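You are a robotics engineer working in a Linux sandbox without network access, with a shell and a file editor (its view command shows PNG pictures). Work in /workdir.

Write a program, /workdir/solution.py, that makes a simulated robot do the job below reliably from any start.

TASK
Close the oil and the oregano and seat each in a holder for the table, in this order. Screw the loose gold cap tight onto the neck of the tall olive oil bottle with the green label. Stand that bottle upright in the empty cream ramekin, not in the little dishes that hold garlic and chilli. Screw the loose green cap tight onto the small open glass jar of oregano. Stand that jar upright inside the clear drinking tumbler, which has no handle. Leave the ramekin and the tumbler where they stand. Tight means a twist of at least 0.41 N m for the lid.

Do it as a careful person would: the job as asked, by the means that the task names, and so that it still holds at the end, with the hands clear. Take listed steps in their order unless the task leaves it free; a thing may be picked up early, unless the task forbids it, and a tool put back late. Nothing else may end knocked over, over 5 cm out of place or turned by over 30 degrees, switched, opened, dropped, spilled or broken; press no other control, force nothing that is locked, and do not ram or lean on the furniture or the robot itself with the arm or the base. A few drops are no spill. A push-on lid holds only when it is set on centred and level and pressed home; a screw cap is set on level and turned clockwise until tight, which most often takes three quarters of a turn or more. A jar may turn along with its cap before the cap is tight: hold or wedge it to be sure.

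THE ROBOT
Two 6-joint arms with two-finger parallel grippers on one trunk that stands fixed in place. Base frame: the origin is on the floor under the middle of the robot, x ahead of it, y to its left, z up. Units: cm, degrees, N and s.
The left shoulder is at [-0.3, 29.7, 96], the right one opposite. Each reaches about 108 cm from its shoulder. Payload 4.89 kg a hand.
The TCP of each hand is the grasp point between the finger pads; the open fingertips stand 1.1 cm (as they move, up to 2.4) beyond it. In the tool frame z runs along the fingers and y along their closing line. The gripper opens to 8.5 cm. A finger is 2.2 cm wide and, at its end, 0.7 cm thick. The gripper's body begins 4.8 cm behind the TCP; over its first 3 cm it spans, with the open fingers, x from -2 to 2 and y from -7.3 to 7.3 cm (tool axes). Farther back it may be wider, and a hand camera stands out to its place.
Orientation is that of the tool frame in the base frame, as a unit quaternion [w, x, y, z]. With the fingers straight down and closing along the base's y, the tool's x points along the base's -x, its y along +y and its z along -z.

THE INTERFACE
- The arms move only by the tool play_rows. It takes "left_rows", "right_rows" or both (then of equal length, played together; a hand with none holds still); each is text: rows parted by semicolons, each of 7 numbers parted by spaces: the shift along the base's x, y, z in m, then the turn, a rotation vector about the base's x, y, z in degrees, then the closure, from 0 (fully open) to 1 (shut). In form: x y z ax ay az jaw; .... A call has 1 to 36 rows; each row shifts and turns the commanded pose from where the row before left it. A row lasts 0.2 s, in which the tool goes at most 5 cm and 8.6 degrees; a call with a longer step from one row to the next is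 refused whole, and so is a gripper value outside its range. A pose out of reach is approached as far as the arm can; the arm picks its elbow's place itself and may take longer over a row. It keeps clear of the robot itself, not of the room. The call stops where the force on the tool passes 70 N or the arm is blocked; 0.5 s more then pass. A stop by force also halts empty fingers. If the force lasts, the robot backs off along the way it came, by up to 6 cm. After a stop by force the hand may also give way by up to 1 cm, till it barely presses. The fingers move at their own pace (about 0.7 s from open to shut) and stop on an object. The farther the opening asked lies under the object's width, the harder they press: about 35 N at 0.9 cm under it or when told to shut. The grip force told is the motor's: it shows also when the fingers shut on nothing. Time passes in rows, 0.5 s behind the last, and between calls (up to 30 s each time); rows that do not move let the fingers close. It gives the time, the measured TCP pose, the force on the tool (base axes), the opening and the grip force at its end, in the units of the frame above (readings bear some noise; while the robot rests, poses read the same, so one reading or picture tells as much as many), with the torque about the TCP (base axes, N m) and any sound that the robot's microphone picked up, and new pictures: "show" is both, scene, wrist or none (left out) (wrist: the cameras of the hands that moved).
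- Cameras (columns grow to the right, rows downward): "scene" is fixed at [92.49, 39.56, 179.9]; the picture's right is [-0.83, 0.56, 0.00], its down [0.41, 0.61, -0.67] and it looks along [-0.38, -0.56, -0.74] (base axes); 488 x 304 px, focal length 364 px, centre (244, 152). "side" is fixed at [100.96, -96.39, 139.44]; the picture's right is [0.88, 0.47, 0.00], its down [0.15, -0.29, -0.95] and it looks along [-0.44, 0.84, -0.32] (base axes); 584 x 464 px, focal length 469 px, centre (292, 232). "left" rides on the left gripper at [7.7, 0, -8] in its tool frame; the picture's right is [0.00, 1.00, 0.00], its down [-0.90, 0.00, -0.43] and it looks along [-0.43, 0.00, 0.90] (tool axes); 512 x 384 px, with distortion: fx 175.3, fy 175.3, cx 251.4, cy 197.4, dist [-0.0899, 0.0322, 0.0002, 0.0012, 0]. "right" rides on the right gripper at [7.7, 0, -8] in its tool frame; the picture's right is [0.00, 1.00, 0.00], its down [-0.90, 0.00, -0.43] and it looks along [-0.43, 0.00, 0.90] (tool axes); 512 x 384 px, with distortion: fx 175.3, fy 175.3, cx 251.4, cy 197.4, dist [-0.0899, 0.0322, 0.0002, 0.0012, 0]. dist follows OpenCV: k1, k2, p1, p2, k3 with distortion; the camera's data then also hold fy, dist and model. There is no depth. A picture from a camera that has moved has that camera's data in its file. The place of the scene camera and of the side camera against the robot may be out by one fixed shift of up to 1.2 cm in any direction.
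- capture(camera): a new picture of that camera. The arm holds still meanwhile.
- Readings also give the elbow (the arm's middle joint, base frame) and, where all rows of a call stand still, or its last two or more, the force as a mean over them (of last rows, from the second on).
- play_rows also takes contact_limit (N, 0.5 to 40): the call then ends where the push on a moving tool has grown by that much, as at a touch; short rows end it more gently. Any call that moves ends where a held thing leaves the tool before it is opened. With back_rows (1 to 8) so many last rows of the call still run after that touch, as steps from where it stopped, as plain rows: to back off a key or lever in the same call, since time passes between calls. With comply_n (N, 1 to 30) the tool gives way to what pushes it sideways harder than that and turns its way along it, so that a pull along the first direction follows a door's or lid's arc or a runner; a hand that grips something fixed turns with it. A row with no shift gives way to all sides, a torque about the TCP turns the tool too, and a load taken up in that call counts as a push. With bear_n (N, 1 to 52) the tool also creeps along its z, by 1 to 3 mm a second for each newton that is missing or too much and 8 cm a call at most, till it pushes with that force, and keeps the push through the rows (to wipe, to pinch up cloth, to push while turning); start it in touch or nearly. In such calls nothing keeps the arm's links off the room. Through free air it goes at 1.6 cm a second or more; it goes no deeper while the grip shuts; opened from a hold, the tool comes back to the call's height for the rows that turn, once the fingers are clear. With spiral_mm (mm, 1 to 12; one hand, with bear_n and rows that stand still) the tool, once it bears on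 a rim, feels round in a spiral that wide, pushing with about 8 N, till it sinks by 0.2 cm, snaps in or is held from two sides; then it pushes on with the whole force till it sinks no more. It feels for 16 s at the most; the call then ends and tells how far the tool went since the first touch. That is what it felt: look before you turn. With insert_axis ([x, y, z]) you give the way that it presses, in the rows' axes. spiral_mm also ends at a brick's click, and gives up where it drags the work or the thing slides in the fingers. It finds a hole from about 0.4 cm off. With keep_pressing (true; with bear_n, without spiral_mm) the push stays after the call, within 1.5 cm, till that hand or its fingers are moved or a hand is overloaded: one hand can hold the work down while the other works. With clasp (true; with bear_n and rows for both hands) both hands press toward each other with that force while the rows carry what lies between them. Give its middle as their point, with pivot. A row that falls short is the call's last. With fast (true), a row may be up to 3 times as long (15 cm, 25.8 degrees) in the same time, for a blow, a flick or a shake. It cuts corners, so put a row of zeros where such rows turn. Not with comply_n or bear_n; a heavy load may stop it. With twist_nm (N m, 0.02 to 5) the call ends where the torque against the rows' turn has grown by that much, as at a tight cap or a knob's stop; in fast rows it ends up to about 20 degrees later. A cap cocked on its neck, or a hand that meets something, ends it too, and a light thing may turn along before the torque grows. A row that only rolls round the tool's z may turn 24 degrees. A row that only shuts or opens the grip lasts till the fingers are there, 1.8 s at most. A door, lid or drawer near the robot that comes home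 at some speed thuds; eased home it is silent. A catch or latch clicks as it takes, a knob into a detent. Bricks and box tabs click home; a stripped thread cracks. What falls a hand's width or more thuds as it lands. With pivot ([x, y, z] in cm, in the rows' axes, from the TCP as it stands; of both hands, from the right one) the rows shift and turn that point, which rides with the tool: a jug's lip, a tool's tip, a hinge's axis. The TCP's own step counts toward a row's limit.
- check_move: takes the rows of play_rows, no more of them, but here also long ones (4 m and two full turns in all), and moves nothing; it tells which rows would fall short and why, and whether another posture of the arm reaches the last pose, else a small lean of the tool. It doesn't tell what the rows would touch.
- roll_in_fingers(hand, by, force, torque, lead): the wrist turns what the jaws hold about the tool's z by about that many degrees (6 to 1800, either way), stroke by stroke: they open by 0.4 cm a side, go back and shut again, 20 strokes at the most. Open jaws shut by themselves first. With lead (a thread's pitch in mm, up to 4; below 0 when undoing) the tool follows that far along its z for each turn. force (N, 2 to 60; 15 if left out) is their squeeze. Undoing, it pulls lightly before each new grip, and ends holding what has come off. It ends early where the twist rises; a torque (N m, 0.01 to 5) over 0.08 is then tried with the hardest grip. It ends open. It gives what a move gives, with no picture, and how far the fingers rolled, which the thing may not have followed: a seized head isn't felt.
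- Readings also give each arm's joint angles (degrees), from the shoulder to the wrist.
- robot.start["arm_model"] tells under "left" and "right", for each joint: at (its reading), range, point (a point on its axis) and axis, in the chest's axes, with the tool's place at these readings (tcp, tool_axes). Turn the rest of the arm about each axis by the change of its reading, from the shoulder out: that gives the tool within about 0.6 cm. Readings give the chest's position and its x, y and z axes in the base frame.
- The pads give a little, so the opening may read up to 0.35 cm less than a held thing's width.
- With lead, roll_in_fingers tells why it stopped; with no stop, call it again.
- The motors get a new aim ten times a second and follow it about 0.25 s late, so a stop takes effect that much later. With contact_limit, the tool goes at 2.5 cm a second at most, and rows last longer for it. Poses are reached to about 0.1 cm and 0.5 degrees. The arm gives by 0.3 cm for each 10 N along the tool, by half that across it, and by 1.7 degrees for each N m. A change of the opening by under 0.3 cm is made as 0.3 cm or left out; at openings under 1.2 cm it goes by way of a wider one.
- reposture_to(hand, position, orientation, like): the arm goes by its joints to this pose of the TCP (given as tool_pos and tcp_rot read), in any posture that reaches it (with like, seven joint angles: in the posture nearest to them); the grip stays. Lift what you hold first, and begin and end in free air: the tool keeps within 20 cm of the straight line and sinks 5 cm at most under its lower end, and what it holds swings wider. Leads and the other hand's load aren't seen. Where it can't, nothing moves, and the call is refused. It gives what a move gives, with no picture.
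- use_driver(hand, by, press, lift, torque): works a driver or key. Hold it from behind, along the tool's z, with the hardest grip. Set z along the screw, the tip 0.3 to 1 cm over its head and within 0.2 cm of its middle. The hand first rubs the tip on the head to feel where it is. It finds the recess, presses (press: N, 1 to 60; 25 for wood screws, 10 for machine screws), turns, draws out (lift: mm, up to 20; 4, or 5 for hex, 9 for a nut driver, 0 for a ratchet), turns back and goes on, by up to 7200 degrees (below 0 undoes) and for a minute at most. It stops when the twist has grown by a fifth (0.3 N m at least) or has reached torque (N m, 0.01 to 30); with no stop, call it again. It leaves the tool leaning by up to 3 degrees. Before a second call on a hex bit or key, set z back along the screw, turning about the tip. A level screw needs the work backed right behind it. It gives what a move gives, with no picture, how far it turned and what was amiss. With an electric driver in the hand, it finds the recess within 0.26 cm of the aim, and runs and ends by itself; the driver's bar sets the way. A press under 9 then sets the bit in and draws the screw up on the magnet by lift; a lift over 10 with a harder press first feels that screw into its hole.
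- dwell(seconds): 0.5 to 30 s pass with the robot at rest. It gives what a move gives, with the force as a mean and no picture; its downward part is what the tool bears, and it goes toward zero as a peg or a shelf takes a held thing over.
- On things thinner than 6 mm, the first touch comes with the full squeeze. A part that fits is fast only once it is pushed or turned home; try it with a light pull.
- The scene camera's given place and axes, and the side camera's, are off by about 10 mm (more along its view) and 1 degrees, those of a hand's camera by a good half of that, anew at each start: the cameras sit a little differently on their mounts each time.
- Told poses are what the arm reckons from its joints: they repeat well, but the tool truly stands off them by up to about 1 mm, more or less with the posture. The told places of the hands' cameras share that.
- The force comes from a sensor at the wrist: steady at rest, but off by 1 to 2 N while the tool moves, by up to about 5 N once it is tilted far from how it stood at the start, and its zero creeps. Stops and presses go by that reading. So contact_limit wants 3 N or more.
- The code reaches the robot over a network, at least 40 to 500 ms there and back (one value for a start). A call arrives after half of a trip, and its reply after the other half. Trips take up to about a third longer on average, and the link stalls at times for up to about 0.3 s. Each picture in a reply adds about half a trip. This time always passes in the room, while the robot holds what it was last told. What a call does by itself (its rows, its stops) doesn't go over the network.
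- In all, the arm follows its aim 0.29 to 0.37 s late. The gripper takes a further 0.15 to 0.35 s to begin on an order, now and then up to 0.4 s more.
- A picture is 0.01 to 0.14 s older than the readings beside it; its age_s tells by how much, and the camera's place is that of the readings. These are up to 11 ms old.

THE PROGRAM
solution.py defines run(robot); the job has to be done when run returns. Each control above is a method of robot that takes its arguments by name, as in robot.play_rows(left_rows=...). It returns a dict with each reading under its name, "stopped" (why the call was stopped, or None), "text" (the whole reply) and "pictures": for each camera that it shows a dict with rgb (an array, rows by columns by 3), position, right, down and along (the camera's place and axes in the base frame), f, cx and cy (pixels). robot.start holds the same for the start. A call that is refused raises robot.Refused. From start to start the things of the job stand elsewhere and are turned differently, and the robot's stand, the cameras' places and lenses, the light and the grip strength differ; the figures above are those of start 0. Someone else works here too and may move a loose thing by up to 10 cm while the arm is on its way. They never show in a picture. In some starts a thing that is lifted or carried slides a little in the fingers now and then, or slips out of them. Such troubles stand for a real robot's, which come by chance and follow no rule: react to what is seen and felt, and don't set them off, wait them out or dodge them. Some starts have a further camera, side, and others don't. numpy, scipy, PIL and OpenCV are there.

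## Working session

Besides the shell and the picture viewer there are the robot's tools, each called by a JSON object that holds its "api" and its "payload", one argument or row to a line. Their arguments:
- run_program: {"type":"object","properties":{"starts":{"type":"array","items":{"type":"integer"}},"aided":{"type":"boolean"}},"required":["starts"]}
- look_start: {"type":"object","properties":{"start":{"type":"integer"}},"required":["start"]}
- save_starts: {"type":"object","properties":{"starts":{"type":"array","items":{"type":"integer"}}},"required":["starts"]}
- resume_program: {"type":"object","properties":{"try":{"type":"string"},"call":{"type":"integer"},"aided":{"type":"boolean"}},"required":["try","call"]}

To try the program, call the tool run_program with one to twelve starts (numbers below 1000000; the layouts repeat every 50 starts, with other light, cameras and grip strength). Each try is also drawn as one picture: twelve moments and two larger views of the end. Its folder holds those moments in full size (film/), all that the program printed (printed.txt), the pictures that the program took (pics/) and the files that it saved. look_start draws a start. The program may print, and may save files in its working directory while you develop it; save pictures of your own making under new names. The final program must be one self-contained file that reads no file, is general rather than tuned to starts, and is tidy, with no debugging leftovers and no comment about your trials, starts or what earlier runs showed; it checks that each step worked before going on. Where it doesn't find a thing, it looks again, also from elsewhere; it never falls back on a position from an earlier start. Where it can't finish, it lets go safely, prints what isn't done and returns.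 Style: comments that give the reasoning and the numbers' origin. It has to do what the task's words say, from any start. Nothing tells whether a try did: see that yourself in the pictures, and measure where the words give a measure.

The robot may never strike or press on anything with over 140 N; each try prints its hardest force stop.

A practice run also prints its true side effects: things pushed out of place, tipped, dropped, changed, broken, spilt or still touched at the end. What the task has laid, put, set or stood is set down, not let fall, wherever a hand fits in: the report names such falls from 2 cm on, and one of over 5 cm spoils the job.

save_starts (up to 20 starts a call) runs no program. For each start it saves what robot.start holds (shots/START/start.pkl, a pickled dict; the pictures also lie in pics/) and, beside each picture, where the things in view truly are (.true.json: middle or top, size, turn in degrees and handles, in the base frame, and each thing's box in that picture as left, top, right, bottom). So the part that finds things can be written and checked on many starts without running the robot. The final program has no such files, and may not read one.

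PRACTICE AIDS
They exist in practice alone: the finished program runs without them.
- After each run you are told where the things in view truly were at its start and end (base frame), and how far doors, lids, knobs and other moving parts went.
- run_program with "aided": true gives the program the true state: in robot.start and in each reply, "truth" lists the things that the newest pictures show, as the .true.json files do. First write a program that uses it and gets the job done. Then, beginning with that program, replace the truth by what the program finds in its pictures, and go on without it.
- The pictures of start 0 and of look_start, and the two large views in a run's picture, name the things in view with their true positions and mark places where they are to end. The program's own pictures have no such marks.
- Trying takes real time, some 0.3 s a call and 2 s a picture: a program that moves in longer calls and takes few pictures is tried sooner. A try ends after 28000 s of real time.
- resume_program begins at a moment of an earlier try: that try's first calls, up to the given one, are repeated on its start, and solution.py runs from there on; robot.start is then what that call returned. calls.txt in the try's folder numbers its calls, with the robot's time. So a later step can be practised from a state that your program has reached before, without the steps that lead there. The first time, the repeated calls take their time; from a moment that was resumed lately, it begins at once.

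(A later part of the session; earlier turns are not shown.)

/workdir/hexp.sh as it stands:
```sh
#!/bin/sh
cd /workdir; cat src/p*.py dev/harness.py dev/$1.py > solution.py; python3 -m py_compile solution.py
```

```bash
cd /workdir; cat src/p6_eyes.py
```

```text
# ---------------------------------------------------------------- finding things

class Eyes:
    """Finds the things with the hand cameras and keeps their poses up to date."""

    # Position, yaw and lean for the left hand, mirrored for the right: higher than the bottle,
    # and so that each part of the counter is seen from several sides.
    SURVEY = [((46, 15, 126), -10, 35), ((64, 15, 126), -35, 15), ((70, 24, 126), 0, 5),
              ((66, 32, 125), 50, 8), ((64, 45, 125), -60, 15), ((47, 45, 123), 10, 40)]
    # From near by, true outlines score 0.5 to 0.8, and glass before clutter 0.3; an empty place scores 0.1.
    GONE, SURE = 0.25, 0.42
    ASTRAY = 13.0  # how far from its place a thing is sought that someone may have moved

    def __init__(self, rig, planner, things):
        self.rig, self.planner, self.things = rig, planner, things
        self.speckle, self.rounds = Speckle(), 0
        self.missed = set()  # the names of things that a picture should have shown, but did not

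    def unblocked(self, camera, target, cylinders, other_arm):
        """Whether a narrow cone from the camera to just before the target is free."""
        sight = np.c_[np.linspace(camera, target + 3 * unit(camera - target), 12), np.linspace(0, 1.5, 12)]
        return self.planner.gaps(sight, cylinders, other_arm).min() > 0

    def look(self, hand):
        """Take a picture, and check the places of all loose things that stand in plain view of it."""
        view = self.rig.capture(hand)
        self.speckle.correct([view])
        for thing in self.things.values():
            # Farther off, one picture shows too little; the jar's outline is the faintest.
            if not thing.loose or thing.hand or dist(view.place, thing.middle) > (40 if thing.name == "jar" else 60):
                continue
            if (thing.shape.votes(view, thing.foot[None], thing.pose[1], 0.7)[1].mean() > 0.6 and
                    self.unblocked(view.place, thing.middle, self.planner.cylinders(None, [thing]), view.other_arm)):
                score = thing.shape.fit([view], thing.pose, 0.4)[0]
                if score < self.GONE:
                    self.missed.add(thing.name)
                elif score > self.SURE:
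                    self.missed.discard(thing.name)
        return view

    @staticmethod
    def _standing(shape, views, spots, count):
        """The upright poses on these spots that score best, no two of them alike."""
        turns = [turn(UP * yaw) for yaw in ((0, 30, 60) if shape.square else (0,))]
        scores = np.array([shape.score(views, spots, axes, 1.4) for axes in turns])
        best = scores.max(0)
        for _ in range(count):
            i = best.argmax()
            yield spots[i], turns[scores[:, i].argmax()]
            best[np.linalg.norm(spots - spots[i], axis=1) < 3] = -1

    @staticmethod
    def _fallen(shape, views, spots, count):
        """The likeliest poses of the closed jar on its side: all headings are tried round each green spot."""
        spots = above(spots, shape.radius)
        green, turns = greenness(views, spots), [lying(yaw) for yaw in range(0, 360, 10)]
        for _ in range(count):
            apart = np.linalg.norm(spots - spots[green.argmax()], axis=1)
            feet = [spots[apart < 1.6] - (shape.height - 0.9) * axes[:, 2] for axes in turns]
            scores = np.array([shape.score(views, *poses, 1.4) for poses in zip(feet, turns)])
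            t, i = np.unravel_index(scores.argmax(), scores.shape)
            yield feet[t][i], turns[t]
            green[apart < 4] = -1

    def candidates(self, thing, views, grid, taken):
        """The likeliest poses on a grid, the best first: merit, score of the outline alone, pose."""
        shape, spots, colour = thing.shape, grid.reshape(-1, 3), thing.name
        for foot, radius in taken:
            spots = spots[np.linalg.norm(spots[:, :2] - foot[:2], axis=1) > radius + shape.radius - 2]
        # A small, plain outline has many chance rivals, which only the colour rules out.
        poses = list(self._standing(shape, views, spots, 12 if thing.name.endswith("cap") else 4))
        if thing.name == "jar" and thing.tight:
            poses += self._fallen(shape, views, spots, 3)
            colour = "green cap"
        fits = [shape.fit(views, pose, 0.6, 20) for pose in poses]
        found = [(score - 0.4 * wrong_colour(colour, views, pose, shape.height), score, pose) for score, pose in fits]
        return sorted(found, key=lambda entry: -entry[0])

    def _sweep(self):
        """Pictures of the whole counter from both hands; each round stands a little elsewhere."""
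        rig, views = self.rig, []
        if rig.joints(LEFT)[4] < 0:
            rig.reposture(LEFT, (np.array([44.0, 40.0, 132.0]), top_frame(0)), Arm.ABOVE)
        change = (0, 1, -1)[self.rounds % 3]
        self.rounds += 1
        for (x, y, z), yaw, lean in self.SURVEY:
            goals = {hand: (np.array([x - 3.0 * abs(change), side * y, z]), top_frame(side * yaw + 15 * change, lean))
                     for hand, side in ((LEFT, 1), (RIGHT, -1))}
            rig.move_both(goals)
            views += [rig.capture(LEFT), rig.capture(RIGHT)]
        rig.move_both({LEFT: (np.array([44.0, 40.0, 132.0]), top_frame(0)), RIGHT: REST[RIGHT]})
        rig.reposture(LEFT, REST[LEFT], Arm.SIDE)
        return views

    def survey(self):
        """Find all loose things anew. Both hands are empty and high when it starts."""
        views = self._sweep()
        self.speckle.start(views)
        self.missed.clear()
        edge = self.planner.edge = self.speckle.front_edge(views)
        taken = [(t.foot, t.shape.radius) for t in self.things.values() if not t.loose]
        doubtful = []
        # The things with the clearest outlines come first, and their places are then taken.
        for thing in [t for t in self.things.values() if t.loose]:
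            grid = ground_grid((edge + thing.shape.radius, edge + 40), (-62, 62), 0.5)
            found, last = self.candidates(thing, views, grid, taken), [thing.pose] if thing.local else []
            thing.put(found[0][2])
            taken.append((thing.foot, thing.shape.radius))
            if thing.name == "bottle":
                for view in views:
                    view.hide(thing.shape, thing.pose)
            if thing.name == "ramekin":
                others = [pose[0] for _, score, pose in found[1:] if score > 0.45]
                self.planner.dishes = [foot for foot in others if dist(foot, thing.foot) > 9]
            rivals = [pose for merit, _, pose in found[:3] if merit > found[0][0] - 0.1]
            if found[0][0] < 0.5 or len(rivals) > 1:
                # One that hardly shows may be hidden by a neighbour, and still be where it was left.
                doubtful.append((thing, last + rivals))
        for thing, rivals in doubtful:
            self.settle(thing, rivals)

    def settle(self, thing, rivals):
        """Find out by close looks at which of these poses the thing stands."""
        hand = LEFT if thing.shape.square else RIGHT
        for pose in rivals:
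            thing.put(pose)
            with contextlib.suppress(Trouble):
                self.locate(thing, hand)
                self.rest(hand)
                return
        thing.put(rivals[0])
        raise Trouble(f"the {thing.name} is not found")

    def rest(self, hand):
        if dist(self.rig.pose(hand)[0], REST[hand][0]) > 1:
            self.planner.travel(hand, [REST[hand]])

    def viewpoints(self, hand, target, subjects, aside, near):
        """Poses that look at a point, from `aside` of the arm's own direction and from `near` on."""
        planner = self.planner
        yaw = self.rig.arms[hand].easy_yaw(target) + aside
        frame, tilts = (side_frame, (15, 30, 45)) if hand == LEFT else (top_frame, (15, 30, 45, 60, 0))
        options = sorted(itertools.product((0, 5, 10, 17, 25), (0, -20, 20, -40, 40, -70, 70), range(len(tilts))),
                         key=lambda o: o[0] + abs(o[1]) / 4 + 2 * o[2])
        gauge = planner.gauge(hand)
        cylinders, other_arm = planner.cylinders(hand, subjects), self.rig.spheres(OTHER[hand])

        def margin(pose):
            camera = pose[0] + pose[1] @ [7.7, 0, -8]
            room = planner.margin(hand, [pose], gauge, planner.HEADROOM) - 1
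            # A view that is partly blocked is a last resort.
            return room if self.unblocked(camera, target, cylinders, other_arm) else min(room, 1.0)
        return roomy((backed((target, frame(yaw + turned, tilts[tilt])), near + farther)
                      for farther, turned, tilt in options), margin)

    def look_at(self, hand, target, subjects, asides=(-35, 35), near=14.0):
        views = []
        for aside in asides:
            self.planner.travel(hand, self.viewpoints(hand, target, subjects, aside, near))
            views.append(self.look(hand))
        return views

    def seek(self, thing, views):
        """Look for a loose thing round its last place; returns how far off it is, or None."""
        x, y, _ = thing.middle
        front = max(x - self.ASTRAY, self.planner.edge)
        grid = ground_grid((front, front + 2 * self.ASTRAY), (y - self.ASTRAY, y + self.ASTRAY), 0.35)
        taken = [(t.foot, t.shape.radius) for t in self.things.values() if t is not thing and not t.hand]
        found = [entry for entry in self.candidates(thing, views, grid, taken) if entry[0] >= self.SURE]
        if not found:
            return None
        # A fair match at the known place goes before a better one elsewhere.
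        _, score, pose = min(found, key=lambda entry: dist(entry[2][0], thing.foot) > 1 or entry[0] < found[0][0] - 0.15)
        off = dist(pose[0], thing.foot)
        # Two views leave the bottle's yaw uncertain by 10 degrees: the known pose stands unless it is clearly worse.
        known_score, known = thing.shape.fit(views, thing.pose, 0.4, 4)
        if off < 1 and known_score > score - 0.06:
            pose = known
        thing.put(pose)
        return off

    def locate(self, thing, hand):
        """Look closely at a standing thing, from more sides if need be, and follow it if it has moved."""
        for asides in ((-35, 35), (0, -70, 70), (-20, 20)):
            views = self.look_at(hand, thing.middle, [thing], asides)
            off = self.seek(thing, views)
            if off is not None and off < 5:
                self.missed.discard(thing.name)
                return views
        raise Trouble(f"the {thing.name} is not where it was seen")

    def follow(self, hand):
        """Find the things that were missed: someone may have moved them into the hands' way."""
        for thing in [t for t in self.things.values() if t.name in self.missed and t.loose and not t.hand]:
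            self.locate(thing, hand)
        self.missed.clear()

    def confirm(self, thing, views, reach=0.6, least=SURE):
        """Whether the last view shows the thing at its place; if so, all the views refine that place."""
        _, pose = thing.shape.fit(views, thing.pose, reach, 10)
        # The two hands' cameras may disagree by 0.4.
        if thing.shape.fit(views[-1:], pose, 0.4)[0] < least:
            return False
        thing.put(pose)
        return True

    def sees_round(self, holder, views):
        """Whether the views show a filled holder at its place: its front scores 0.55 to 0.85."""
        return holder.shape.front().fit(views, holder.pose, 1.0)[0] > 0.48  # by chance, up to 0.45
```

```bash
cd /workdir; head -n 330 src/p7_job.py
```

```text
# ---------------------------------------------------------------- picking and placing

class Hands:
    """Takes things, carries them and sets them down."""

    def __init__(self, rig, planner, eyes, things):
        self.rig, self.planner, self.eyes, self.things = rig, planner, eyes, things

    def load(self, hand):
        return next((thing for thing in self.things.values() if thing.hand == hand), None)

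    def holds(self, thing):
        return self.rig.gap(thing.hand) > thing.grip.width - 0.6

    def check_hold(self, thing):
        if not self.holds(thing):
            raise Trouble(f"the {thing.name} has slipped out")

    def make_way(self, hand):
        """Send the other hand to rest, unless it is holding something."""
        if not self.load(OTHER[hand]):
            self.eyes.rest(OTHER[hand])

    def take(self, thing, grip, goal=None, views=None):
        """Grip a thing, in a way that also lets the hand hold it at `goal`; `views` have located it already."""
        rig, planner, eyes, hand = self.rig, self.planner, self.eyes, grip.hand
        self.make_way(hand)
        rig.set_gap(hand, grip.opening)
        for again in range(3):
            if not (views and eyes.confirm(thing, views + eyes.look_at(hand, thing.middle, [thing], [0]))):
                views = eyes.locate(thing, hand)
            eyes.follow(hand)
            margin = planner.lane(thing, grip) if goal is None else planner.both_lanes(thing, grip, goal)
            start = planner.travel(hand, (backed(grasp, LANE) for grasp in roomy(planner.grasps(thing, grip), margin)))
            foot, axes = thing.pose
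            # It may have been moved while the hand was on its way, and so may a neighbour. Any doubt
            # sends the hand back; but one that arises twice at the same place is due to the view.
            last_look = eyes.look(hand)
            if eyes.confirm(thing, views + [last_look], least=eyes.GONE if again else eyes.SURE) and (again or not eyes.missed):
                break
        else:
            raise Trouble(f"the {thing.name} does not stay at its place")
        change = thing.pose[1] @ axes.T
        start = thing.foot + change @ (start[0] - foot), change @ start[1]
        rig.place(hand, start)
        if rig.feel(hand, backed(start, -LANE), 6, step=0.5):
            rig.move(hand, start, step=1.5)
            raise Trouble(f"the {hand} hand met something on its way to the {thing.name}")
        rig.place(hand, backed(start, -LANE))
        self.shut_on(thing, grip)

    def shut_on(self, thing, grip):
        """Shut the fingers on the thing and check its width."""
        hand, thing.grip = grip.hand, grip
        gap = self.rig.set_gap(hand, 0)
        tcp, frame = self.rig.pose(hand)
        # The pads push it to their middle.
        closing = unit(frame[:, 1] * [1, 1, 0])
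        thing.put(shifted(thing.pose, closing * (closing @ (tcp - thing.at(grip.height)))), hand)
        # The reading is good to 0.1; the bottle's body, 6 degrees askew, is 0.3 wider.
        if abs(gap - grip.width) > 0.4:
            self.release(thing)
            raise Trouble(f"the fingers closed to {gap:.1f} cm on the {thing.name}")

    def release(self, thing, height=0.0):
        """Leave a thing that rests at this height over the counter; the fingers draw straight back."""
        rig, hand, (foot, axes) = self.rig, thing.hand, thing.pose
        thing.put((foot, axes) if lies(axes) else (above(foot, height), righting(axes) @ axes))
        tool = rig.pose(hand)
        # The bottle may hang by its cap, and would then go along with a finger. So the hand
        # first hands over the weight (0.2 press with 13 N), and opens on its way further down.
        if thing.grip is HOIST["bottle"]:
            rig.move(hand, shifted(tool, -0.2 * UP), step=0.2)
            tool = shifted(tool, -1.2 * UP)
        rig.set_gap(hand, thing.grip.opening)
        rig.move(hand, tool, backed(tool, LANE), step=1.5)

    def carry(self, thing, places, height, lift=LIFT, into=None, other_arm=None):
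        """Bring a held thing to `height` over the first of the places where it can be let go."""
        rig, planner, hand = self.rig, self.planner, thing.hand
        if hand == LEFT:
            # Its camera has only looked ahead: the right one checks what stands along the way.
            self.eyes.look(RIGHT)
            self.eyes.follow(RIGHT)
            self.eyes.rest(RIGHT)
        if thing.lowest < lift - 0.2:
            rig.move(hand, shifted(rig.pose(hand), UP * (lift - thing.lowest)), step=1.2)
        self.check_hold(thing)
        gauge = planner.gauge(hand, [thing, into], thing.grip.opening, other_arm)

        def options():
            for foot in places:
                # The right hand turns no more than it must; the left one ends with its wrist free.
                first = 0 if hand == RIGHT else rig.arms[LEFT].easy_yaw(foot) - bearing(rig.pose(LEFT)[1][:, 2])
                yield from (thing.tool_for(foot, first + yaw) for yaw in sorted(range(-180, 180, 15), key=abs))

        def margin(pose):
            return planner.margin(hand, [pose, shifted(pose, UP * height), backed(pose, LANE)], gauge)
        # A bottle that slides down onto the counter takes its 6 N off the hand, and must not be dragged on.
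        limit = 4.5 if thing.grip is HOLD["bottle"] else None
        planner.travel(hand, (shifted(pose, UP * height) for pose in roomy(options(), margin)), 2.5, limit)
        self.check_hold(thing)

    def lower(self, thing, foot):
        """Let a held thing down toward `foot` till it touches; returns how high over it that was."""
        rig, hand = self.rig, thing.hand
        rig.place(hand, thing.tool_for(np.r_[foot[:2], thing.foot[2]]))
        rig.feel(hand, thing.tool_for(foot - 2 * UP), 4)  # a light thing may have slid up by over 1
        self.check_hold(thing)
        return thing.foot[2] - foot[2]

    def set_down(self, thing, places):
        """Carry a held thing to one of these places on the counter and leave it there, upright."""
        self.carry(thing, places, HOVER if thing.foot[2] > COUNTER + 2 else LIFT)
        if self.lower(thing, above(thing.foot, 0)) > HOVER + 0.3:
            raise Trouble(f"the {thing.name} met something above the counter")
        self.release(thing)

    def shift(self, vessel, places):
        """Move a standing vessel to one of these places; one that slides down on the way is taken anew."""
        for _ in range(5):
            if not vessel.hand:
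                self.take(vessel, MOVE[vessel.name], places[0])
            try:
                return self.set_down(vessel, places)
            except Stopped:
                self.check_hold(vessel)
                self.lay(vessel)
        raise Trouble(f"the {vessel.name} is stopped again and again")

    def caught(self):
        """Whether the held cap is over the held neck: then, and only then, a push aside meets force.

        Of the 0.7 from side to side, 0.25 is play, and the two arms resist the rest with about 5 N.
        """
        rig, forces = self.rig, []
        # Lifted by 0.35 the cap no longer presses, so that friction on the rim cannot pass for a catch.
        middle, across = shifted(rig.pose(RIGHT), 0.35 * UP), rig.pose(LEFT)[1][:, 1]
        for side in (-0.35, 0.35):
            rig.move(RIGHT, shifted(middle, side * across), step=0.4)
            forces.append(across @ rig.state["right_force"])
        rig.move(RIGHT, middle, shifted(middle, -0.3 * UP), step=0.4)
        return forces[0] - forces[1] > 2.5

    def insert(self, thing, foot, into, is_in):
        """Let a held thing down from over a rim to its seat at `foot`; `is_in` tells whether it got past the rim."""
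        rig, hand = self.rig, thing.hand
        hover = rig.pose(hand)
        self.lower(thing, foot)
        if is_in():
            return
        # The ramekin leaves 0.3 of play and a cap less: feel round on the rim. The tumbler would tip.
        if into.name != "tumbler":
            rig.play({hand: [rig.pose(hand)] * 4}, bear_n=9, spiral_mm=6, insert_axis=[0, 0, -1])
            self.check_hold(thing)
            # A search that ends in the seat may end leaning on its side.
            rig.move(hand, thing.tool_for(np.r_[foot[:2], thing.foot[2]]), step=0.4)
            if is_in():
                return
        rig.move(hand, hover, step=0.8)
        raise Trouble(f"the {thing.name} stopped on the rim of the {into.name}")

    def lay(self, thing):
        """Let a held thing straight down till it touches, and leave it there as it is."""
        self.rig.feel(thing.hand, shifted(self.rig.pose(thing.hand), -UP * (thing.lowest + 2)), 4)
        self.release(thing)

    def room_to_raise(self, jar, pose):
        """The margin with which the hand could stand the jar up if it lay at this pose."""
        planner, now = self.planner, (jar.pose, jar.hand)
        jar.put(pose)
        room = best_margin(planner.grasps(jar, RAISE), planner.both_lanes(jar, RAISE, planner.spots(jar, jar.foot)[0]))
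        jar.put(*now)
        return room

    def turn_round(self, jar):
        """Lay the fallen jar in a free place with its cap toward the arm, which can then lean back over it."""
        rig, planner = self.rig, self.planner
        self.take(jar, RAISE)
        rig.move(RIGHT, shifted(rig.pose(RIGHT), UP * LIFT), step=1.2)
        (tcp, frame), middle, gauge = rig.pose(RIGHT), jar.middle, planner.gauge(RIGHT, gap=RAISE.opening)

        def options():
            for spot, aside in itertools.product(planner.spots(jar, middle), (0, 30, -30, 60, -60, 90, -90)):
                change = turn(UP * (rig.arms[RIGHT].easy_yaw(spot) + aside - bearing(jar.foot - middle)))
                yield np.r_[spot[:2], middle[2]] + change @ (tcp - middle), change @ frame

        def margin(pose):
            room = planner.margin(RIGHT, [pose, backed(pose, LANE)], gauge)
            return room if room < TIGHT else min(room, self.room_to_raise(jar, jar.pose_with(shifted(pose, -UP * LIFT))))
        planner.travel(RIGHT, roomy(options(), margin), 2.5)
        self.check_hold(jar)
        self.lay(jar)

    def set_up(self, jar):
        """Stand the fallen jar upright again."""
        if self.room_to_raise(jar, jar.pose) < 1.0:
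            self.turn_round(jar)
        spots = self.planner.spots(jar, jar.foot)
        self.take(jar, RAISE, spots[0])
        self.set_down(jar, spots)

    def let_go(self):
        """Set down whatever the hands hold, and take them clear."""
        for hand in (RIGHT, LEFT):
            thing = self.load(hand)
            # What is held high may be over a rim, and goes to a free place first.
            if thing and self.holds(thing) and thing.lowest > LIFT + 0.3 and not lies(thing.pose[1]):
                with contextlib.suppress(Trouble):
                    self.set_down(thing, self.planner.spots(thing, thing.foot))
            if self.load(hand) and self.holds(thing):
                self.lay(thing)
            elif self.load(hand):
                thing.put((above(thing.foot, 0), np.eye(3)))
            self.eyes.rest(hand)


# ---------------------------------------------------------------- the job

class Job:
    """The four steps, each of which can be taken up again after trouble."""

    TWIST = 0.62  # N m: half as much again as the 0.41 asked for, as the wrist's reading is off by up to 0.1
    SEATED, HOME = 0.7, 0.35  # a cap's top over the mouth: as it rests on the thread, and when tight
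    HALF_THREAD = 135  # degrees: a cap that jams before half of its three quarters of a turn is cocked
    FLOORS = {"ramekin": 0.8, "tumbler": 1.2}  # how high over the counter a holder's floor lies
    ATTEMPTS = 6  # for each step

    def __init__(self, robot):
        self.rig = Rig(robot)
        self.things = {name: Thing(name, self.rig) for name in SHAPES}
        self.planner = Planner(self.rig, self.things)
        self.eyes = Eyes(self.rig, self.planner, self.things)
        self.hands = Hands(self.rig, self.planner, self.eyes, self.things)
        self.sets = [[self.things[name] for name in names]
                     for names in (("bottle", "gold cap", "ramekin"), ("jar", "green cap", "tumbler"))]

    # ------------------------------------------------------------ making room

    def screwing_poses(self, vessel):
        """Upright tool poses on the cap of a vessel, those nearest the hand's present yaw first."""
        now = bearing(-self.rig.pose(RIGHT)[1][:, 0])
        tcp = vessel.at(vessel.mouth + self.SEATED + 0.6)  # the pads cover all but 0.2 of the cap
        return [(tcp, top_frame(now + yaw)) for yaw in sorted(range(-180, 180, 15), key=abs)]

    def screwing_margin(self, vessel, left_arm):
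        """A margin for those poses: the wrist swings 35 degrees either way, and the cap comes from above."""
        # On the jar the hands are only 1 apart, which will do, as both are exactly where they are told.
        gauge = self.planner.gauge(RIGHT, [vessel], 5.5, left_arm - [0, 0, 0, 0.9])
        return lambda pose: self.planner.margin(
            RIGHT, [shifted(pose, 3 * UP)] + [(pose[0], turn(UP * a) @ pose[1]) for a in (0, -35, 35)], gauge)

    def vice(self, vessel, cap):
        """The margin of the left hand's grip on the vessel, and that arm's bulk at the grip and before it."""
        arm = self.rig.arms[LEFT]
        lane = self.planner.lane(vessel, HOLD[vessel.name], [cap], self.planner.at_rest(RIGHT))
        hold = next(roomy(self.planner.grasps(vessel, HOLD[vessel.name]), lane), None)
        if hold is None:
            return BLOCKED, None, None
        joints = arm.solve(hold)
        return lane(hold), arm.spheres(joints, HOLD[vessel.name].width), arm.spheres(
            arm.solve(backed(hold, LANE), joints), OPEN)

    def working_room(self, vessel, cap, foot):
        """The margin with which both hands could close the vessel if it stood at `foot`."""
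        planner, arms, stood = self.planner, self.rig.arms, vessel.pose
        if arms[RIGHT].solve((above(foot, vessel.mouth + 6), top_frame(20))) is None:
            return BLOCKED
        if dist(foot, vessel.foot) > 0.1:
            vessel.put((foot, turn(UP * arms[LEFT].easy_yaw(foot))))  # on its way it can be turned to suit
        room, left_arm, _ = self.vice(vessel, cap)
        if room >= TIGHT:
            room = min(room, best_margin(self.screwing_poses(vessel), self.screwing_margin(vessel, left_arm)))
        if room >= TIGHT:
            lane = planner.lane(cap, MOVE[cap.name], [], planner.at_rest(LEFT))
            room = min(room, best_margin(planner.grasps(cap, MOVE[cap.name]), lane))
        vessel.put(stood)
        return room

    def bring(self, vessel, cap):
        """See that the vessel stands where both hands have room to work on it."""
        if self.working_room(vessel, cap, vessel.foot) >= 1.0:
            return
        spot = next(roomy(self.planner.spots(vessel, vessel.foot), lambda foot: self.working_room(vessel, cap, foot)), None)
        if spot is None:
            raise Trouble(f"there is no room to work on the {vessel.name}")
        self.hands.shift(vessel, [spot])

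    def fetch(self, cap, vessel):
        """Take the cap, which often lies where the left arm will be, and rest it on the counter aside of that."""
        self.hands.take(cap, MOVE[cap.name], vessel.at(vessel.mouth))
        _, holding, coming = self.vice(vessel, cap)
        if holding is None:
            raise Trouble(f"there is no room to hold the {vessel.name}")
        self.hands.carry(cap, [cap.foot] + self.planner.spots(cap, cap.foot), LIFT,
                         other_arm=np.vstack([holding, coming]) + [0, 0, 0, 1])
        self.hands.lower(cap, above(cap.foot, 0))
        cap.put((above(cap.foot, 0), cap.pose[1]), RIGHT)  # the touch tells how far it has slid in the fingers

    # ------------------------------------------------------------ closing

    def note_cap(self, vessel, cap, on):
        """Keep book: on its vessel the cap is part of that one's outline, and no thing of its own."""
        vessel.shape = SHAPES[vessel.name]
        if on:
            vessel.shape = vessel.shape.capped(cap.shape, vessel.mouth + self.HOME)
            self.things.pop(cap.name)
            cap.screwed = 0
        else:
            self.things[cap.name] = cap

    def seat(self, cap, vessel):
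        """Set the held cap on the mouth of the held vessel, and leave it there with the hand open."""
        hands, depth = self.hands, cap.shape.height - self.SEATED
        seat = vessel.at(vessel.mouth - depth)
        hands.carry(cap, [seat], depth + HOVER, into=vessel)
        # The height alone would not tell: rim and seat are 1.2 apart, and a cap may slide up in the fingers.
        hands.insert(cap, seat, vessel, lambda: -1.3 < cap.foot[2] - seat[2] < depth - 0.25 and hands.caught())
        # Let go, the cap levels itself on the thread.
        self.rig.set_gap(RIGHT, cap.grip.width + 1.2)
        self.note_cap(vessel, cap, on=True)

    def roll(self, cap, by):
        """Turn the cap clockwise, stroke by stroke, on a thread of 3 mm; returns whether the twist stopped it."""
        reply = self.rig.call("roll_in_fingers", hand=RIGHT, by=by, force=20, torque=self.TWIST, lead=math.copysign(3, by))
        self.rig.closure[RIGHT] = 1 - self.rig.gap(RIGHT) / OPEN
        cap.screwed = max(cap.screwed + math.copysign(reply["fingers rolled"], by), 0)
        return "torque" in (reply["stopped"] or "")
```

```bash
cd /workdir; tail -n +331 src/p7_job.py
```

```text
    def tighten(self, cap, vessel):
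        """Screw the seated cap on, and try it with a pull. One that did not take ends in the hand again."""
        rig = self.rig
        pose = next(roomy(self.screwing_poses(vessel), self.screwing_margin(vessel, rig.spheres(LEFT))), None)
        if pose is None:
            raise Trouble(f"there is no room to turn the {cap.name}")
        if dist(rig.pose(RIGHT)[0], pose[0]) > 1.5 or np.linalg.norm(turn_between(rig.pose(RIGHT)[1], pose[1])) > 4:
            rig.set_gap(RIGHT, cap.grip.opening)
            rig.move(RIGHT, backed(rig.pose(RIGHT), 3.5), step=1.5)
            self.planner.travel(RIGHT, [shifted(pose, 3 * UP)], step=2.5)
        rig.place(RIGHT, pose)

        stopped = self.roll(cap, 720)
        tight = stopped and cap.screwed >= self.HALF_THREAD
        if stopped and not tight:
            self.roll(cap, -cap.screwed - 30)
        if rig.set_gap(RIGHT, 0) < cap.grip.width - 0.6:
            self.note_cap(vessel, cap, on=False)
            raise Trouble(f"the {cap.name} has fallen off")
        cap.put((vessel.at(vessel.mouth + self.SEATED - cap.shape.height), np.eye(3)), RIGHT)
        # The arms give 0.4 under 8 N, and the pads can slide 1.6 up the cap: only a free cap comes along for 3.
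        grasp = rig.pose(RIGHT)
        if rig.feel(RIGHT, shifted(grasp, 3 * UP), 8, step=0.12) or not self.hands.holds(cap):
            vessel.tight = tight
            rig.feel(RIGHT, grasp, 8, step=0.2)  # in case the vessel has been lifted
            rig.set_gap(RIGHT, cap.grip.opening)
        else:
            self.note_cap(vessel, cap, on=False)
        rig.move(RIGHT, shifted(grasp, 3 * UP), step=1.5)

    def close(self, vessel, cap):
        views = None
        if cap.name in self.things:
            self.bring(vessel, cap)
        if vessel.name == "jar":
            # Its glass shows best from above, so the right hand looks at it for the left one.
            self.hands.make_way(RIGHT)
            views = self.eyes.locate(vessel, RIGHT)
        if cap.name in self.things:
            self.fetch(cap, vessel)
        self.hands.take(vessel, HOLD[vessel.name], views=views)
        for _ in range(3):
            if cap.name in self.things:
                self.seat(cap, vessel)
            self.tighten(cap, vessel)
            if vessel.tight:
                return
        raise Trouble(f"the {cap.name} does not come tight")

    # ------------------------------------------------------------ standing in the holders

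    def stand(self, vessel, holder):
        """Stand the closed vessel in its holder."""
        hands, eyes = self.hands, self.eyes
        hand, floor, rim = HOIST[vessel.name].hand, self.FLOORS[holder.name], holder.shape.height
        eyes.rest(RIGHT)
        if lies(vessel.pose[1]):
            hands.set_up(vessel)
        elif hand == LEFT and dist(vessel.foot, holder.foot) > 25:
            # Across the counter the left hand cannot reach as high as the neck: bring the bottle near first.
            hands.shift(vessel, self.planner.spots(vessel, holder.foot))
        elif vessel.hand:
            hands.release(vessel)
        hands.make_way(hand)
        eyes.locate(holder, hand)
        hands.take(vessel, HOIST[vessel.name], above(holder.foot, floor))
        hands.carry(vessel, [above(holder.foot, floor)], vessel.grip.lift - floor, vessel.grip.lift, holder)
        # From above, the camera sees the rim round the load; the left one's view is blocked by its hand.
        if hand == RIGHT and not eyes.confirm(holder, [eyes.look(RIGHT)]):
            raise Trouble(f"the {holder.name} is not under the {vessel.name}")
        hands.insert(vessel, above(holder.foot, floor), holder, lambda: vessel.foot[2] < COUNTER + (floor + rim) / 2)
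        hands.release(vessel, floor)
        self.check_stands(vessel, holder)
        if vessel.loose:
            raise Trouble(f"the {vessel.name} is not seen upright in the {holder.name}")

    def check_stands(self, vessel, holder):
        """Look whether the vessel, closed and upright, stands in the holder, and note it if so."""
        hand = HOIST[vessel.name].hand
        views = self.eyes.look_at(hand, holder.at(vessel.shape.height / 2), [vessel, holder])
        # The vessel has at most 1.3 of play; beside the holder it would be 5 or more from its middle.
        vessel.put((above(holder.foot, self.FLOORS[holder.name]), vessel.pose[1]))
        if self.eyes.confirm(vessel, views, 1.6) and self.eyes.sees_round(holder, views):
            vessel.loose = holder.loose = False

    # ------------------------------------------------------------ the whole

    def undone(self):
        """The steps that remain, in their order."""
        steps = []
        for vessel, cap, holder in self.sets:
            steps += [f"screwing the {cap.name} onto the {vessel.name}"] * (not vessel.tight)
            steps += [f"standing the {vessel.name} in the {holder.name}"] * vessel.loose
        return steps

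    def work(self):
        """Do what remains, beginning with a fresh look at the counter."""
        if self.eyes.rounds:
            self.hands.let_go()
            for vessel, _, holder in self.sets:
                # One that was lost over its holder may well have landed in it.
                if vessel.tight and vessel.loose and dist(vessel.foot[:2], holder.foot[:2]) < holder.shape.radius:
                    self.check_stands(vessel, holder)
                    self.hands.let_go()
        if self.undone():
            self.eyes.survey()
        for vessel, cap, holder in self.sets:
            if not vessel.tight:
                self.close(vessel, cap)
            if vessel.loose:
                self.stand(vessel, holder)

    def do(self):
        failures = collections.Counter()
        while self.undone() and failures[self.undone()[0]] < self.ATTEMPTS:
            try:
                self.work()
            except Trouble as trouble:
                failures[self.undone()[0]] += 1
                print(f"Trouble in {self.undone()[0]}: {trouble}.")
        for _ in range(2):
            try:
                self.hands.let_go()
                break
            except Trouble as trouble:
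                print(f"Trouble in letting go: {trouble}.")
        undone = self.undone()
        print("Not done: " + "; ".join(undone) if undone else "Both are closed and stand in their holders.")


def run(robot):
    Job(robot).do()
```

```bash
cd /workdir; cat dev/harness.py; echo ------; cat dev/exp7.py; echo ------; cat dev/sum.sh; ./hexp.sh exp7; ls runs | tail -5
```

```text
# ======================= development harness =======================
import pickle, sys, time, traceback
_LOG = open('log.txt', 'w'); _T = {}; _SHOTS = []; _RIG = [None]; _JOB = [None]
np.set_printoptions(precision=2, suppress=True, linewidth=200)
def log(*a):
    print(f"{_RIG[0].state['clock']:6.1f}" if _RIG[0] else '', *a, file=_LOG, flush=True)
def _name(t):
    if t['name'] == 'lid': return 'gold cap' if min(t['size'][:2]) < 3.6 else 'green cap'
    return {'olive oil bottle': 'bottle', 'spice jar': 'jar'}.get(t['name'], t['name'])
_call = Rig.call; _N = [0]
def _c(self, control, **k):
    _RIG[0] = self; rep = _call(self, control, **k); _N[0] += 1
    for t in rep.get('truth') or []:
        n = _name(t)
        if n in SHAPES:
            held = _JOB[0] and n in _JOB[0].things and _JOB[0].things[n].hand
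            if n in _T and not held and (not _JOB[0] or n in _JOB[0].things) and not _T[n].get('held') and dist(_T[n]['centre'], t['centre']) > 1.0: log('  !! moved', n, _T[n]['centre'], '->', t['centre'], 'tilt', t['tilt'], 'calls', _T[n]['when'], _N[0])
            _T[n] = dict(t, when=_N[0], held=held)
    if _JOB[0]:
        for n, t in _JOB[0].things.items():
            if t.hand and n in _T: _T[n]['held'] = True
    if sys._getframe(3).f_code.co_name == 'caught': log('       side force', rep['right_force'])
    if rep['stopped'] and not (sys._getframe(3).f_code.co_name == 'lower' and 'force on the tool changed' in rep['stopped']): log('  call', _N[0], control, 'STOP', rep['stopped'][:110])
    extra = [l for l in rep['text'].split('\n') if not l.startswith(('left_', 'right_', 'chest', 'clock', 'left joint', 'right joint', 'stopped', 'truth')) and l.strip()]
    if extra and control != 'capture': log('  call', _N[0], control, [e[:140] for e in extra])
    return rep
Rig.call = _c
_cap = Rig.capture
def _capture(self, hand):
    v = _cap(self, hand); v.number = len(_SHOTS)
    pic = {k: x for k, x in self.state['pictures'][hand].items() if k != 'rgb'}
    _SHOTS.append(dict(pic=pic, png=cv2.imencode('.png', v.rgb)[1], hand=hand, pose=v.pose, gap=v.gap, other=v.other_arm, call=_N[0], truth={n: t for n, t in _T.items() if t['when'] == _N[0]}))
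    return v
Rig.capture = _capture
_sm = View.set_mount
def _set(self, e):
    _sm(self, e)
    if hasattr(self, 'number'): _SHOTS[self.number]['mount'] = e
View.set_mount = _set
def _err(name, pose, thing=None):
    t = _T.get(name)
    if not t: return ''
    if t['when'] < _N[0] - 1 and thing is not None and thing.hand: return ''
    h = SHAPES[name].height; c = pose[0] + pose[1][:, 2] * h / 2
    return f"err {c - t['centre']} tilt {slant(pose[1]):.1f}/{t['tilt']}" + (f" yaw {wrap(bearing(pose[1][:, 0]) - t['yaw'], 90):.0f}" if name == 'bottle' else '') + ('' if t['when'] >= _N[0] - 1 else ' (old)')
_fit = Shape.fit; _F = [0, None]
def _f(self, views, *a, **k):
    r = _fit(self, views, *a, **k); _F[:] = r[0], [v.number for v in views]; return r
_caught = Hands.caught
def _ca(self):
    r = _caught(self); log('    caught', r); return r
Hands.caught = _ca
Shape.fit = _f
def _wrap(cls, name, quiet=False):
    f = getattr(cls, name)
    def g(self, *a, **k):
        things = [x for x in a if isinstance(x, Thing)]
        if not quiet: log('>', name, *[x.name if isinstance(x, Thing) else x for x in a if not isinstance(x, (list, Grip))], f'(call {_N[0]})')
        r = f(self, *a, **k)
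        if name == 'roll': log('    rolled', r, things[0].screwed)
        if quiet:
            t = things[0]
            if name == 'candidates': log('   ', name, t.name, _F[1] if len(_F[1]) < 6 else 'survey', ' | '.join(f'{m:.2f} {s:.2f} {p[0][:2].round(1)}' for m, s, p in r[:2]), _err(t.name, r[0][2], t))
            elif name == 'aim': log('   ', name, _F[1], f'mouth score {_F[0]:.2f}', *[f'{t.name} {_err(t.name, t.pose, t)}' for t in things])
            else: log('   ', name, t.name, *([_F[1], f'score {_F[0]:.2f}'] if name in ('confirm', 'sees_round') else []), r if r is not None else '', t.foot, _err(t.name, t.pose, t), f'gap {_RIG[0].gap(t.hand):.2f}' if t.hand else '', f"F {_RIG[0].state[t.hand + '_force']} T {_RIG[0].state[t.hand + '_wrist_torque']}" if name in ('lower', 'carry', 'insert') else '')
        return r
    setattr(cls, name, g)
for _n in ('candidates', 'confirm', 'sees_round'): _wrap(Eyes, _n, True)
for _n in ('shut_on', 'lower', 'carry', 'insert'): _wrap(Hands, _n, True)
for _n in ('take', 'set_down', 'let_go', 'release', 'lay', 'turn_round', 'set_up'): _wrap(Hands, _n)
for _n in ('seat', 'tighten', 'roll', 'stand', 'check_stands'): _wrap(Job, _n)
_wrap(Eyes, 'survey')
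_look = Eyes.look
def _lk(self, hand):
    before = set(self.missed); v = _look(self, hand)
    if self.missed - before: log('    missed', self.missed - before, [v.number], *[_err(n, self.things[n].pose) for n in self.missed - before])
    return v
Eyes.look = _lk
_travel = Planner.travel
def _tr(self, hand, goals, *a, **k):
    goals, copy = itertools.tee(goals)
    try: return _travel(self, hand, goals, *a, **k)
    except Trouble as e:
        if 'no free way' in str(e):
            pickle.dump(dict(hand=hand, goals=list(itertools.islice(copy, 3)), edge=self.edge, dishes=self.dishes, start={k: v for k, v in self.rig.robot.start.items() if k != 'pictures'}, state={k: v for k, v in self.rig.state.items() if k != 'pictures'},
                things={n: dict(hand=t.hand, local=t.local, tight=t.tight, tiers=t.shape.tiers) for n, t in self.things.items()}), open(f'noway{_N[0]}.pkl', 'wb'))
        raise
Planner.travel = _tr
_print = print
def print(*a, **k):
    if 'file' in k: return _print(*a, **k)
    log('PRINT', *a); _print(*a)
def run(robot):
    t = time.process_time()
    try: _JOB[0] = Job(robot); globals().get('prep', id)(_JOB[0]); _JOB[0].do()
    except Exception: log(traceback.format_exc()); _print(traceback.format_exc()[-600:])
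    log('cpu', round(time.process_time() - t), 'calls', _N[0], 'pics', len(_SHOTS))
    for n, t in _T.items(): log('truth', n, t['centre'], t['tilt'], t['foot_top_z'])
    pickle.dump(_SHOTS, open('shots.pkl', 'wb'))
------

def prep(job):
    """now and then, falsify the belief about a standing thing near the hand's way, as if it had been moved"""
    rng = np.random.default_rng(int(abs(job.rig.pose(LEFT)[0][0] * 1000)) % 9973); P = job.planner; tr = P.travel; left = [4]; pause = [2]
    def travel(hand, goals, *a, **k):
        p0 = job.rig.pose(hand)[0]; idle = not job.hands.load(hand) and sys._getframe(1).f_code.co_name in ('look_at', 'take')
        g = tr(hand, goals, *a, **k); pause[0] -= 1
        if idle and left[0] and pause[0] < 0 and rng.uniform() < 0.3:
            way = np.linspace(p0, g[0], 20)
            near = [t for t in job.things.values() if t.loose and not t.hand and np.linalg.norm(way[:, :2] - t.foot[:2], axis=1).min() < 18
                    and not any(v.tight and dist(v.foot[:2], h.foot[:2]) < 2 and t in (v, h) for v, _, h in job.sets)]
            if near:
                t = near[rng.integers(len(near))]
                for _ in range(50):
                    f = t.foot + heading(rng.uniform(0, 360)) * rng.uniform(4, 10)
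                    cyl = P.cylinders(None, [t]); arms = np.vstack([job.rig.spheres(LEFT), job.rig.spheres(RIGHT)])
                    own = np.array([(*f[:2], r, COUNTER + top) for r, top in t.shape.tiers])
                    if f[0] > P.edge + 5 and (np.linalg.norm(cyl[:, :2] - f[:2], axis=1) - cyl[:, 2]).min() > t.shape.radius + 1.5 and P.gaps(arms, own, np.array([[0, 0, 0, 1.]]))[:-1].min() > 1.5:
                        log('!! moved BELIEF', t.name, t.foot, '->', f, 'in', sys._getframe(1).f_code.co_name); t.put((f, t.pose[1])); left[0] -= 1; pause[0] = 6
                        break
        return g
    P.travel = travel
------
#!/bin/bash
for r in /workdir/runs/$1_start*; do echo "== $(basename $r) $(grep -o 'cpu.*' $r/log.txt)"; grep -E "missed|!! moved|PRINT T|rolled [TF]|False|left the tool|> lay|Traceback|passed its limit" $r/log.txt | cut -c1-170; done
024_start52
024_start54
024_start56
024_start58
024_start61
```

{"api": "run_program", "payload": {
  "starts": [56,61,62,63,64,65],
  "aided": true
}}

```text
start 56: the program ran to its end; ended at 613 s after 248 calls; force stops 0; side effects: none; picture: runs/025_start56/film.png
truly, at the start (base frame, cm): olive oil bottle middle [66.8, 13.3, 105.8], turned 61.0 degrees; ramekin middle [74.1, 40.5, 93.7], turned 41.0 degrees; spice jar middle [67.5, -19.7, 96.4], turned -144.0 degrees; tumbler middle [74.1, -39.1, 96.0], turned 150.0 degrees
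truly, at the end (base frame, cm): olive oil bottle middle [74.1, 40.6, 106.6], turned 111.0 degrees; ramekin middle [74.1, 40.5, 93.7], turned 41.0 degrees; spice jar middle [73.9, -39.1, 97.6], turned -160.0 degrees; tumbler middle [74.1, -39.1, 96.0], turned 150.0 degrees; lid middle [74.1, 40.6, 120.3], turned 60.0 degrees; lid middle [73.9, -39.1, 102.0], turned 99.0 degrees
truly, parts that move: back left burner knob turns from 0 (shut) to 165 (open) degrees: 0 at the start, 0 to 0 on the way, 0 at the end; top drawer slides from 0 (shut) to 575 (open) mm: 0 at the start, 0 to 0 on the way, 0 at the end; front left burner knob turns from 0 (shut) to 165 (open) degrees: 0 at the start, 0 to 0 on the way, 0 at the end; second drawer slides from 0 (shut) to 575 (open) mm: 0 at the start, 0 to 0 on the way, 0 at the end; kitchen scale tare button slides from 0 (shut) to 2 (open) mm: -0 at the start, -0 to -0 on the way, -0 at the end
Both are closed and stand in their holders.

start 61: the program ran to its end; ended at 643 s after 251 calls; force stops 0; side effects: none; picture: runs/025_start61/film.png
truly, at the start (base frame, cm): olive oil bottle middle [78.8, 31.2, 105.8], turned -22.0 degrees; ramekin middle [67.1, 37.9, 93.7], turned 86.0 degrees; spice jar middle [83.3, -1.8, 96.4], turned -49.0 degrees; tumbler middle [80.6, -23.4, 96.0], turned 156.0 degrees
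truly, at the end (base frame, cm): olive oil bottle middle [67.0, 37.8, 106.6], turned 7.0 degrees; ramekin middle [67.1, 37.8, 93.7], turned 86.0 degrees; spice jar middle [80.4, -23.6, 97.6], turned -70.0 degrees; tumbler middle [80.6, -23.4, 96.0], turned 156.0 degrees; lid middle [67.0, 37.8, 120.3], turned 22.0 degrees; lid middle [80.4, -23.6, 102.0], turned 69.0 degrees
truly, parts that move: back left burner knob turns from 0 (shut) to 165 (open) degrees: 0 at the start, 0 to 0 on the way, 0 at the end; top drawer slides from 0 (shut) to 575 (open) mm: 0 at the start, 0 to 0 on the way, 0 at the end; kitchen scale tare button slides from 0 (shut) to 2 (open) mm: -0 at the start, -0 to -0 on the way, -0 at the end; second drawer slides from 0 (shut) to 575 (open) mm: 0 at the start, 0 to 0 on the way, 0 at the end; front left burner knob turns from 0 (shut) to 165 (open) degrees: 0 at the start, 0 to 0 on the way, 0 at the end
Both are closed and stand in their holders.

start 62: the program ran to its end; ended at 673 s after 257 calls; force stops 0; side effects: none; picture: runs/025_start62/film.png
truly, at the start (base frame, cm): olive oil bottle middle [77.2, 2.4, 105.8], turned -115.0 degrees; ramekin middle [74.6, 44.9, 93.7], turned 132.0 degrees; spice jar middle [86.8, 0.0, 96.4], turned 47.0 degrees; tumbler middle [86.8, -26.4, 96.0], turned 75.0 degrees
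truly, at the end (base frame, cm): olive oil bottle middle [74.7, 44.9, 106.6], turned -81.0 degrees; ramekin middle [74.6, 44.9, 93.7], turned 132.0 degrees; spice jar middle [86.5, -26.4, 97.6], turned 31.0 degrees; tumbler middle [86.8, -26.4, 96.0], turned 75.0 degrees; lid middle [74.7, 45.0, 120.3], turned 27.0 degrees
truly, parts that move: back left burner knob turns from 0 (shut) to 165 (open) degrees: 0 at the start, 0 to 0 on the way, 0 at the end; top drawer slides from 0 (shut) to 575 (open) mm: 0 at the start, 0 to 0 on the way, 0 at the end; second drawer slides from 0 (shut) to 575 (open) mm: 0 at the start, 0 to 0 on the way, 0 at the end; front left burner knob turns from 0 (shut) to 165 (open) degrees: 0 at the start, 0 to 0 on the way, 0 at the end; kitchen scale tare button slides from 0 (shut) to 2 (open) mm: -0 at the start, -0 to -0 on the way, -0 at the end
Both are closed and stand in their holders.

start 63: the program ran to its end; ended at 624 s after 227 calls; force stops 0; side effects: none; picture: runs/025_start63/film.png
truly, at the start (base frame, cm): olive oil bottle middle [66.9, 25.4, 105.8], turned -22.0 degrees; ramekin middle [74.9, 38.7, 93.7], turned 26.0 degrees; spice jar middle [62.7, -4.5, 96.4], turned -15.0 degrees; tumbler middle [69.8, -18.5, 96.0], turned -108.0 degrees
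truly, at the end (base frame, cm): olive oil bottle middle [74.8, 38.7, 106.6], turned 5.0 degrees; ramekin middle [74.8, 38.7, 93.7], turned 26.0 degrees; spice jar middle [69.6, -18.4, 97.6], turned -32.0 degrees; tumbler middle [69.8, -18.5, 96.0], turned -108.0 degrees; lid middle [74.8, 38.7, 120.3], turned 33.0 degrees; lid middle [69.6, -18.4, 102.0], turned -31.0 degrees
truly, parts that move: back left burner knob turns from 0 (shut) to 165 (open) degrees: 0 at the start, 0 to 0 on the way, 0 at the end; top drawer slides from 0 (shut) to 575 (open) mm: 0 at the start, 0 to 0 on the way, 0 at the end; front left burner knob turns from 0 (shut) to 165 (open) degrees: 0 at the start, 0 to 0 on the way, 0 at the end; second drawer slides from 0 (shut) to 575 (open) mm: 0 at the start, 0 to 0 on the way, 0 at the end; kitchen scale tare button slides from 0 (shut) to 2 (open) mm: -0 at the start, -0 to -0 on the way, -0 at the end
Both are closed and stand in their holders.

start 64: the program ran to its end; ended at 621 s after 228 calls; force stops 0; side effects: none; picture: runs/025_start64/film.png
truly, at the start (base frame, cm): olive oil bottle middle [63.8, 14.0, 105.8], turned 9.0 degrees; ramekin middle [66.7, 34.5, 93.7], turned -117.0 degrees; spice jar middle [84.9, -18.3, 96.4], turned 144.0 degrees; tumbler middle [79.6, -28.5, 96.0], turned 91.0 degrees
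truly, at the end (base frame, cm): olive oil bottle middle [66.7, 34.5, 106.6], turned 4.0 degrees; ramekin middle [66.7, 34.5, 93.7], turned -117.0 degrees; spice jar middle [79.5, -28.7, 97.6], turned 114.0 degrees; tumbler middle [79.6, -28.5, 96.0], turned 92.0 degrees; lid middle [66.7, 34.5, 120.3], turned 25.0 degrees; lid middle [79.5, -28.7, 102.0], turned 15.0 degrees
truly, parts that move: back left burner knob turns from 0 (shut) to 165 (open) degrees: 0 at the start, 0 to 0 on the way, 0 at the end; top drawer slides from 0 (shut) to 575 (open) mm: 0 at the start, 0 to 0 on the way, 0 at the end; second drawer slides from 0 (shut) to 575 (open) mm: 0 at the start, 0 to 0 on the way, 0 at the end; front left burner knob turns from 0 (shut) to 165 (open) degrees: 0 at the start, 0 to 0 on the way, 0 at the end
Both are closed and stand in their holders.

start 65: the program ran to its end; ended at 729 s after 268 calls; force stops 0; side effects: none; picture: runs/025_start65/film.png
truly, at the start (base frame, cm): olive oil bottle middle [82.8, -2.3, 105.8], turned 26.0 degrees; ramekin middle [79.5, 40.9, 93.7], turned -108.0 degrees; spice jar middle [78.1, -15.2, 96.4], turned 19.0 degrees; tumbler middle [77.4, -36.4, 96.0], turned -146.0 degrees
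truly, at the end (base frame, cm): olive oil bottle middle [79.4, 40.9, 106.6], turned 101.0 degrees; ramekin middle [79.5, 40.9, 93.7], turned -108.0 degrees; spice jar middle [77.2, -36.5, 97.6], turned -4.0 degrees; tumbler middle [77.4, -36.4, 96.0], turned -146.0 degrees; lid middle [79.4, 40.9, 120.3], turned 46.0 degrees; lid middle [77.2, -36.5, 102.0], turned 83.0 degrees
truly, parts that move: back left burner knob turns from 0 (shut) to 165 (open) degrees: 0 at the start, 0 to 0 on the way, 0 at the end; top drawer slides from 0 (shut) to 575 (open) mm: 0 at the start, 0 to 0 on the way, 0 at the end; second drawer slides from 0 (shut) to 575 (open) mm: 0 at the start, 0 to 0 on the way, 0 at the end; kitchen scale tare button slides from 0 (shut) to 2 (open) mm: -0 at the start, -0 to -0 on the way, -0 at the end
Both are closed and stand in their holders.
```

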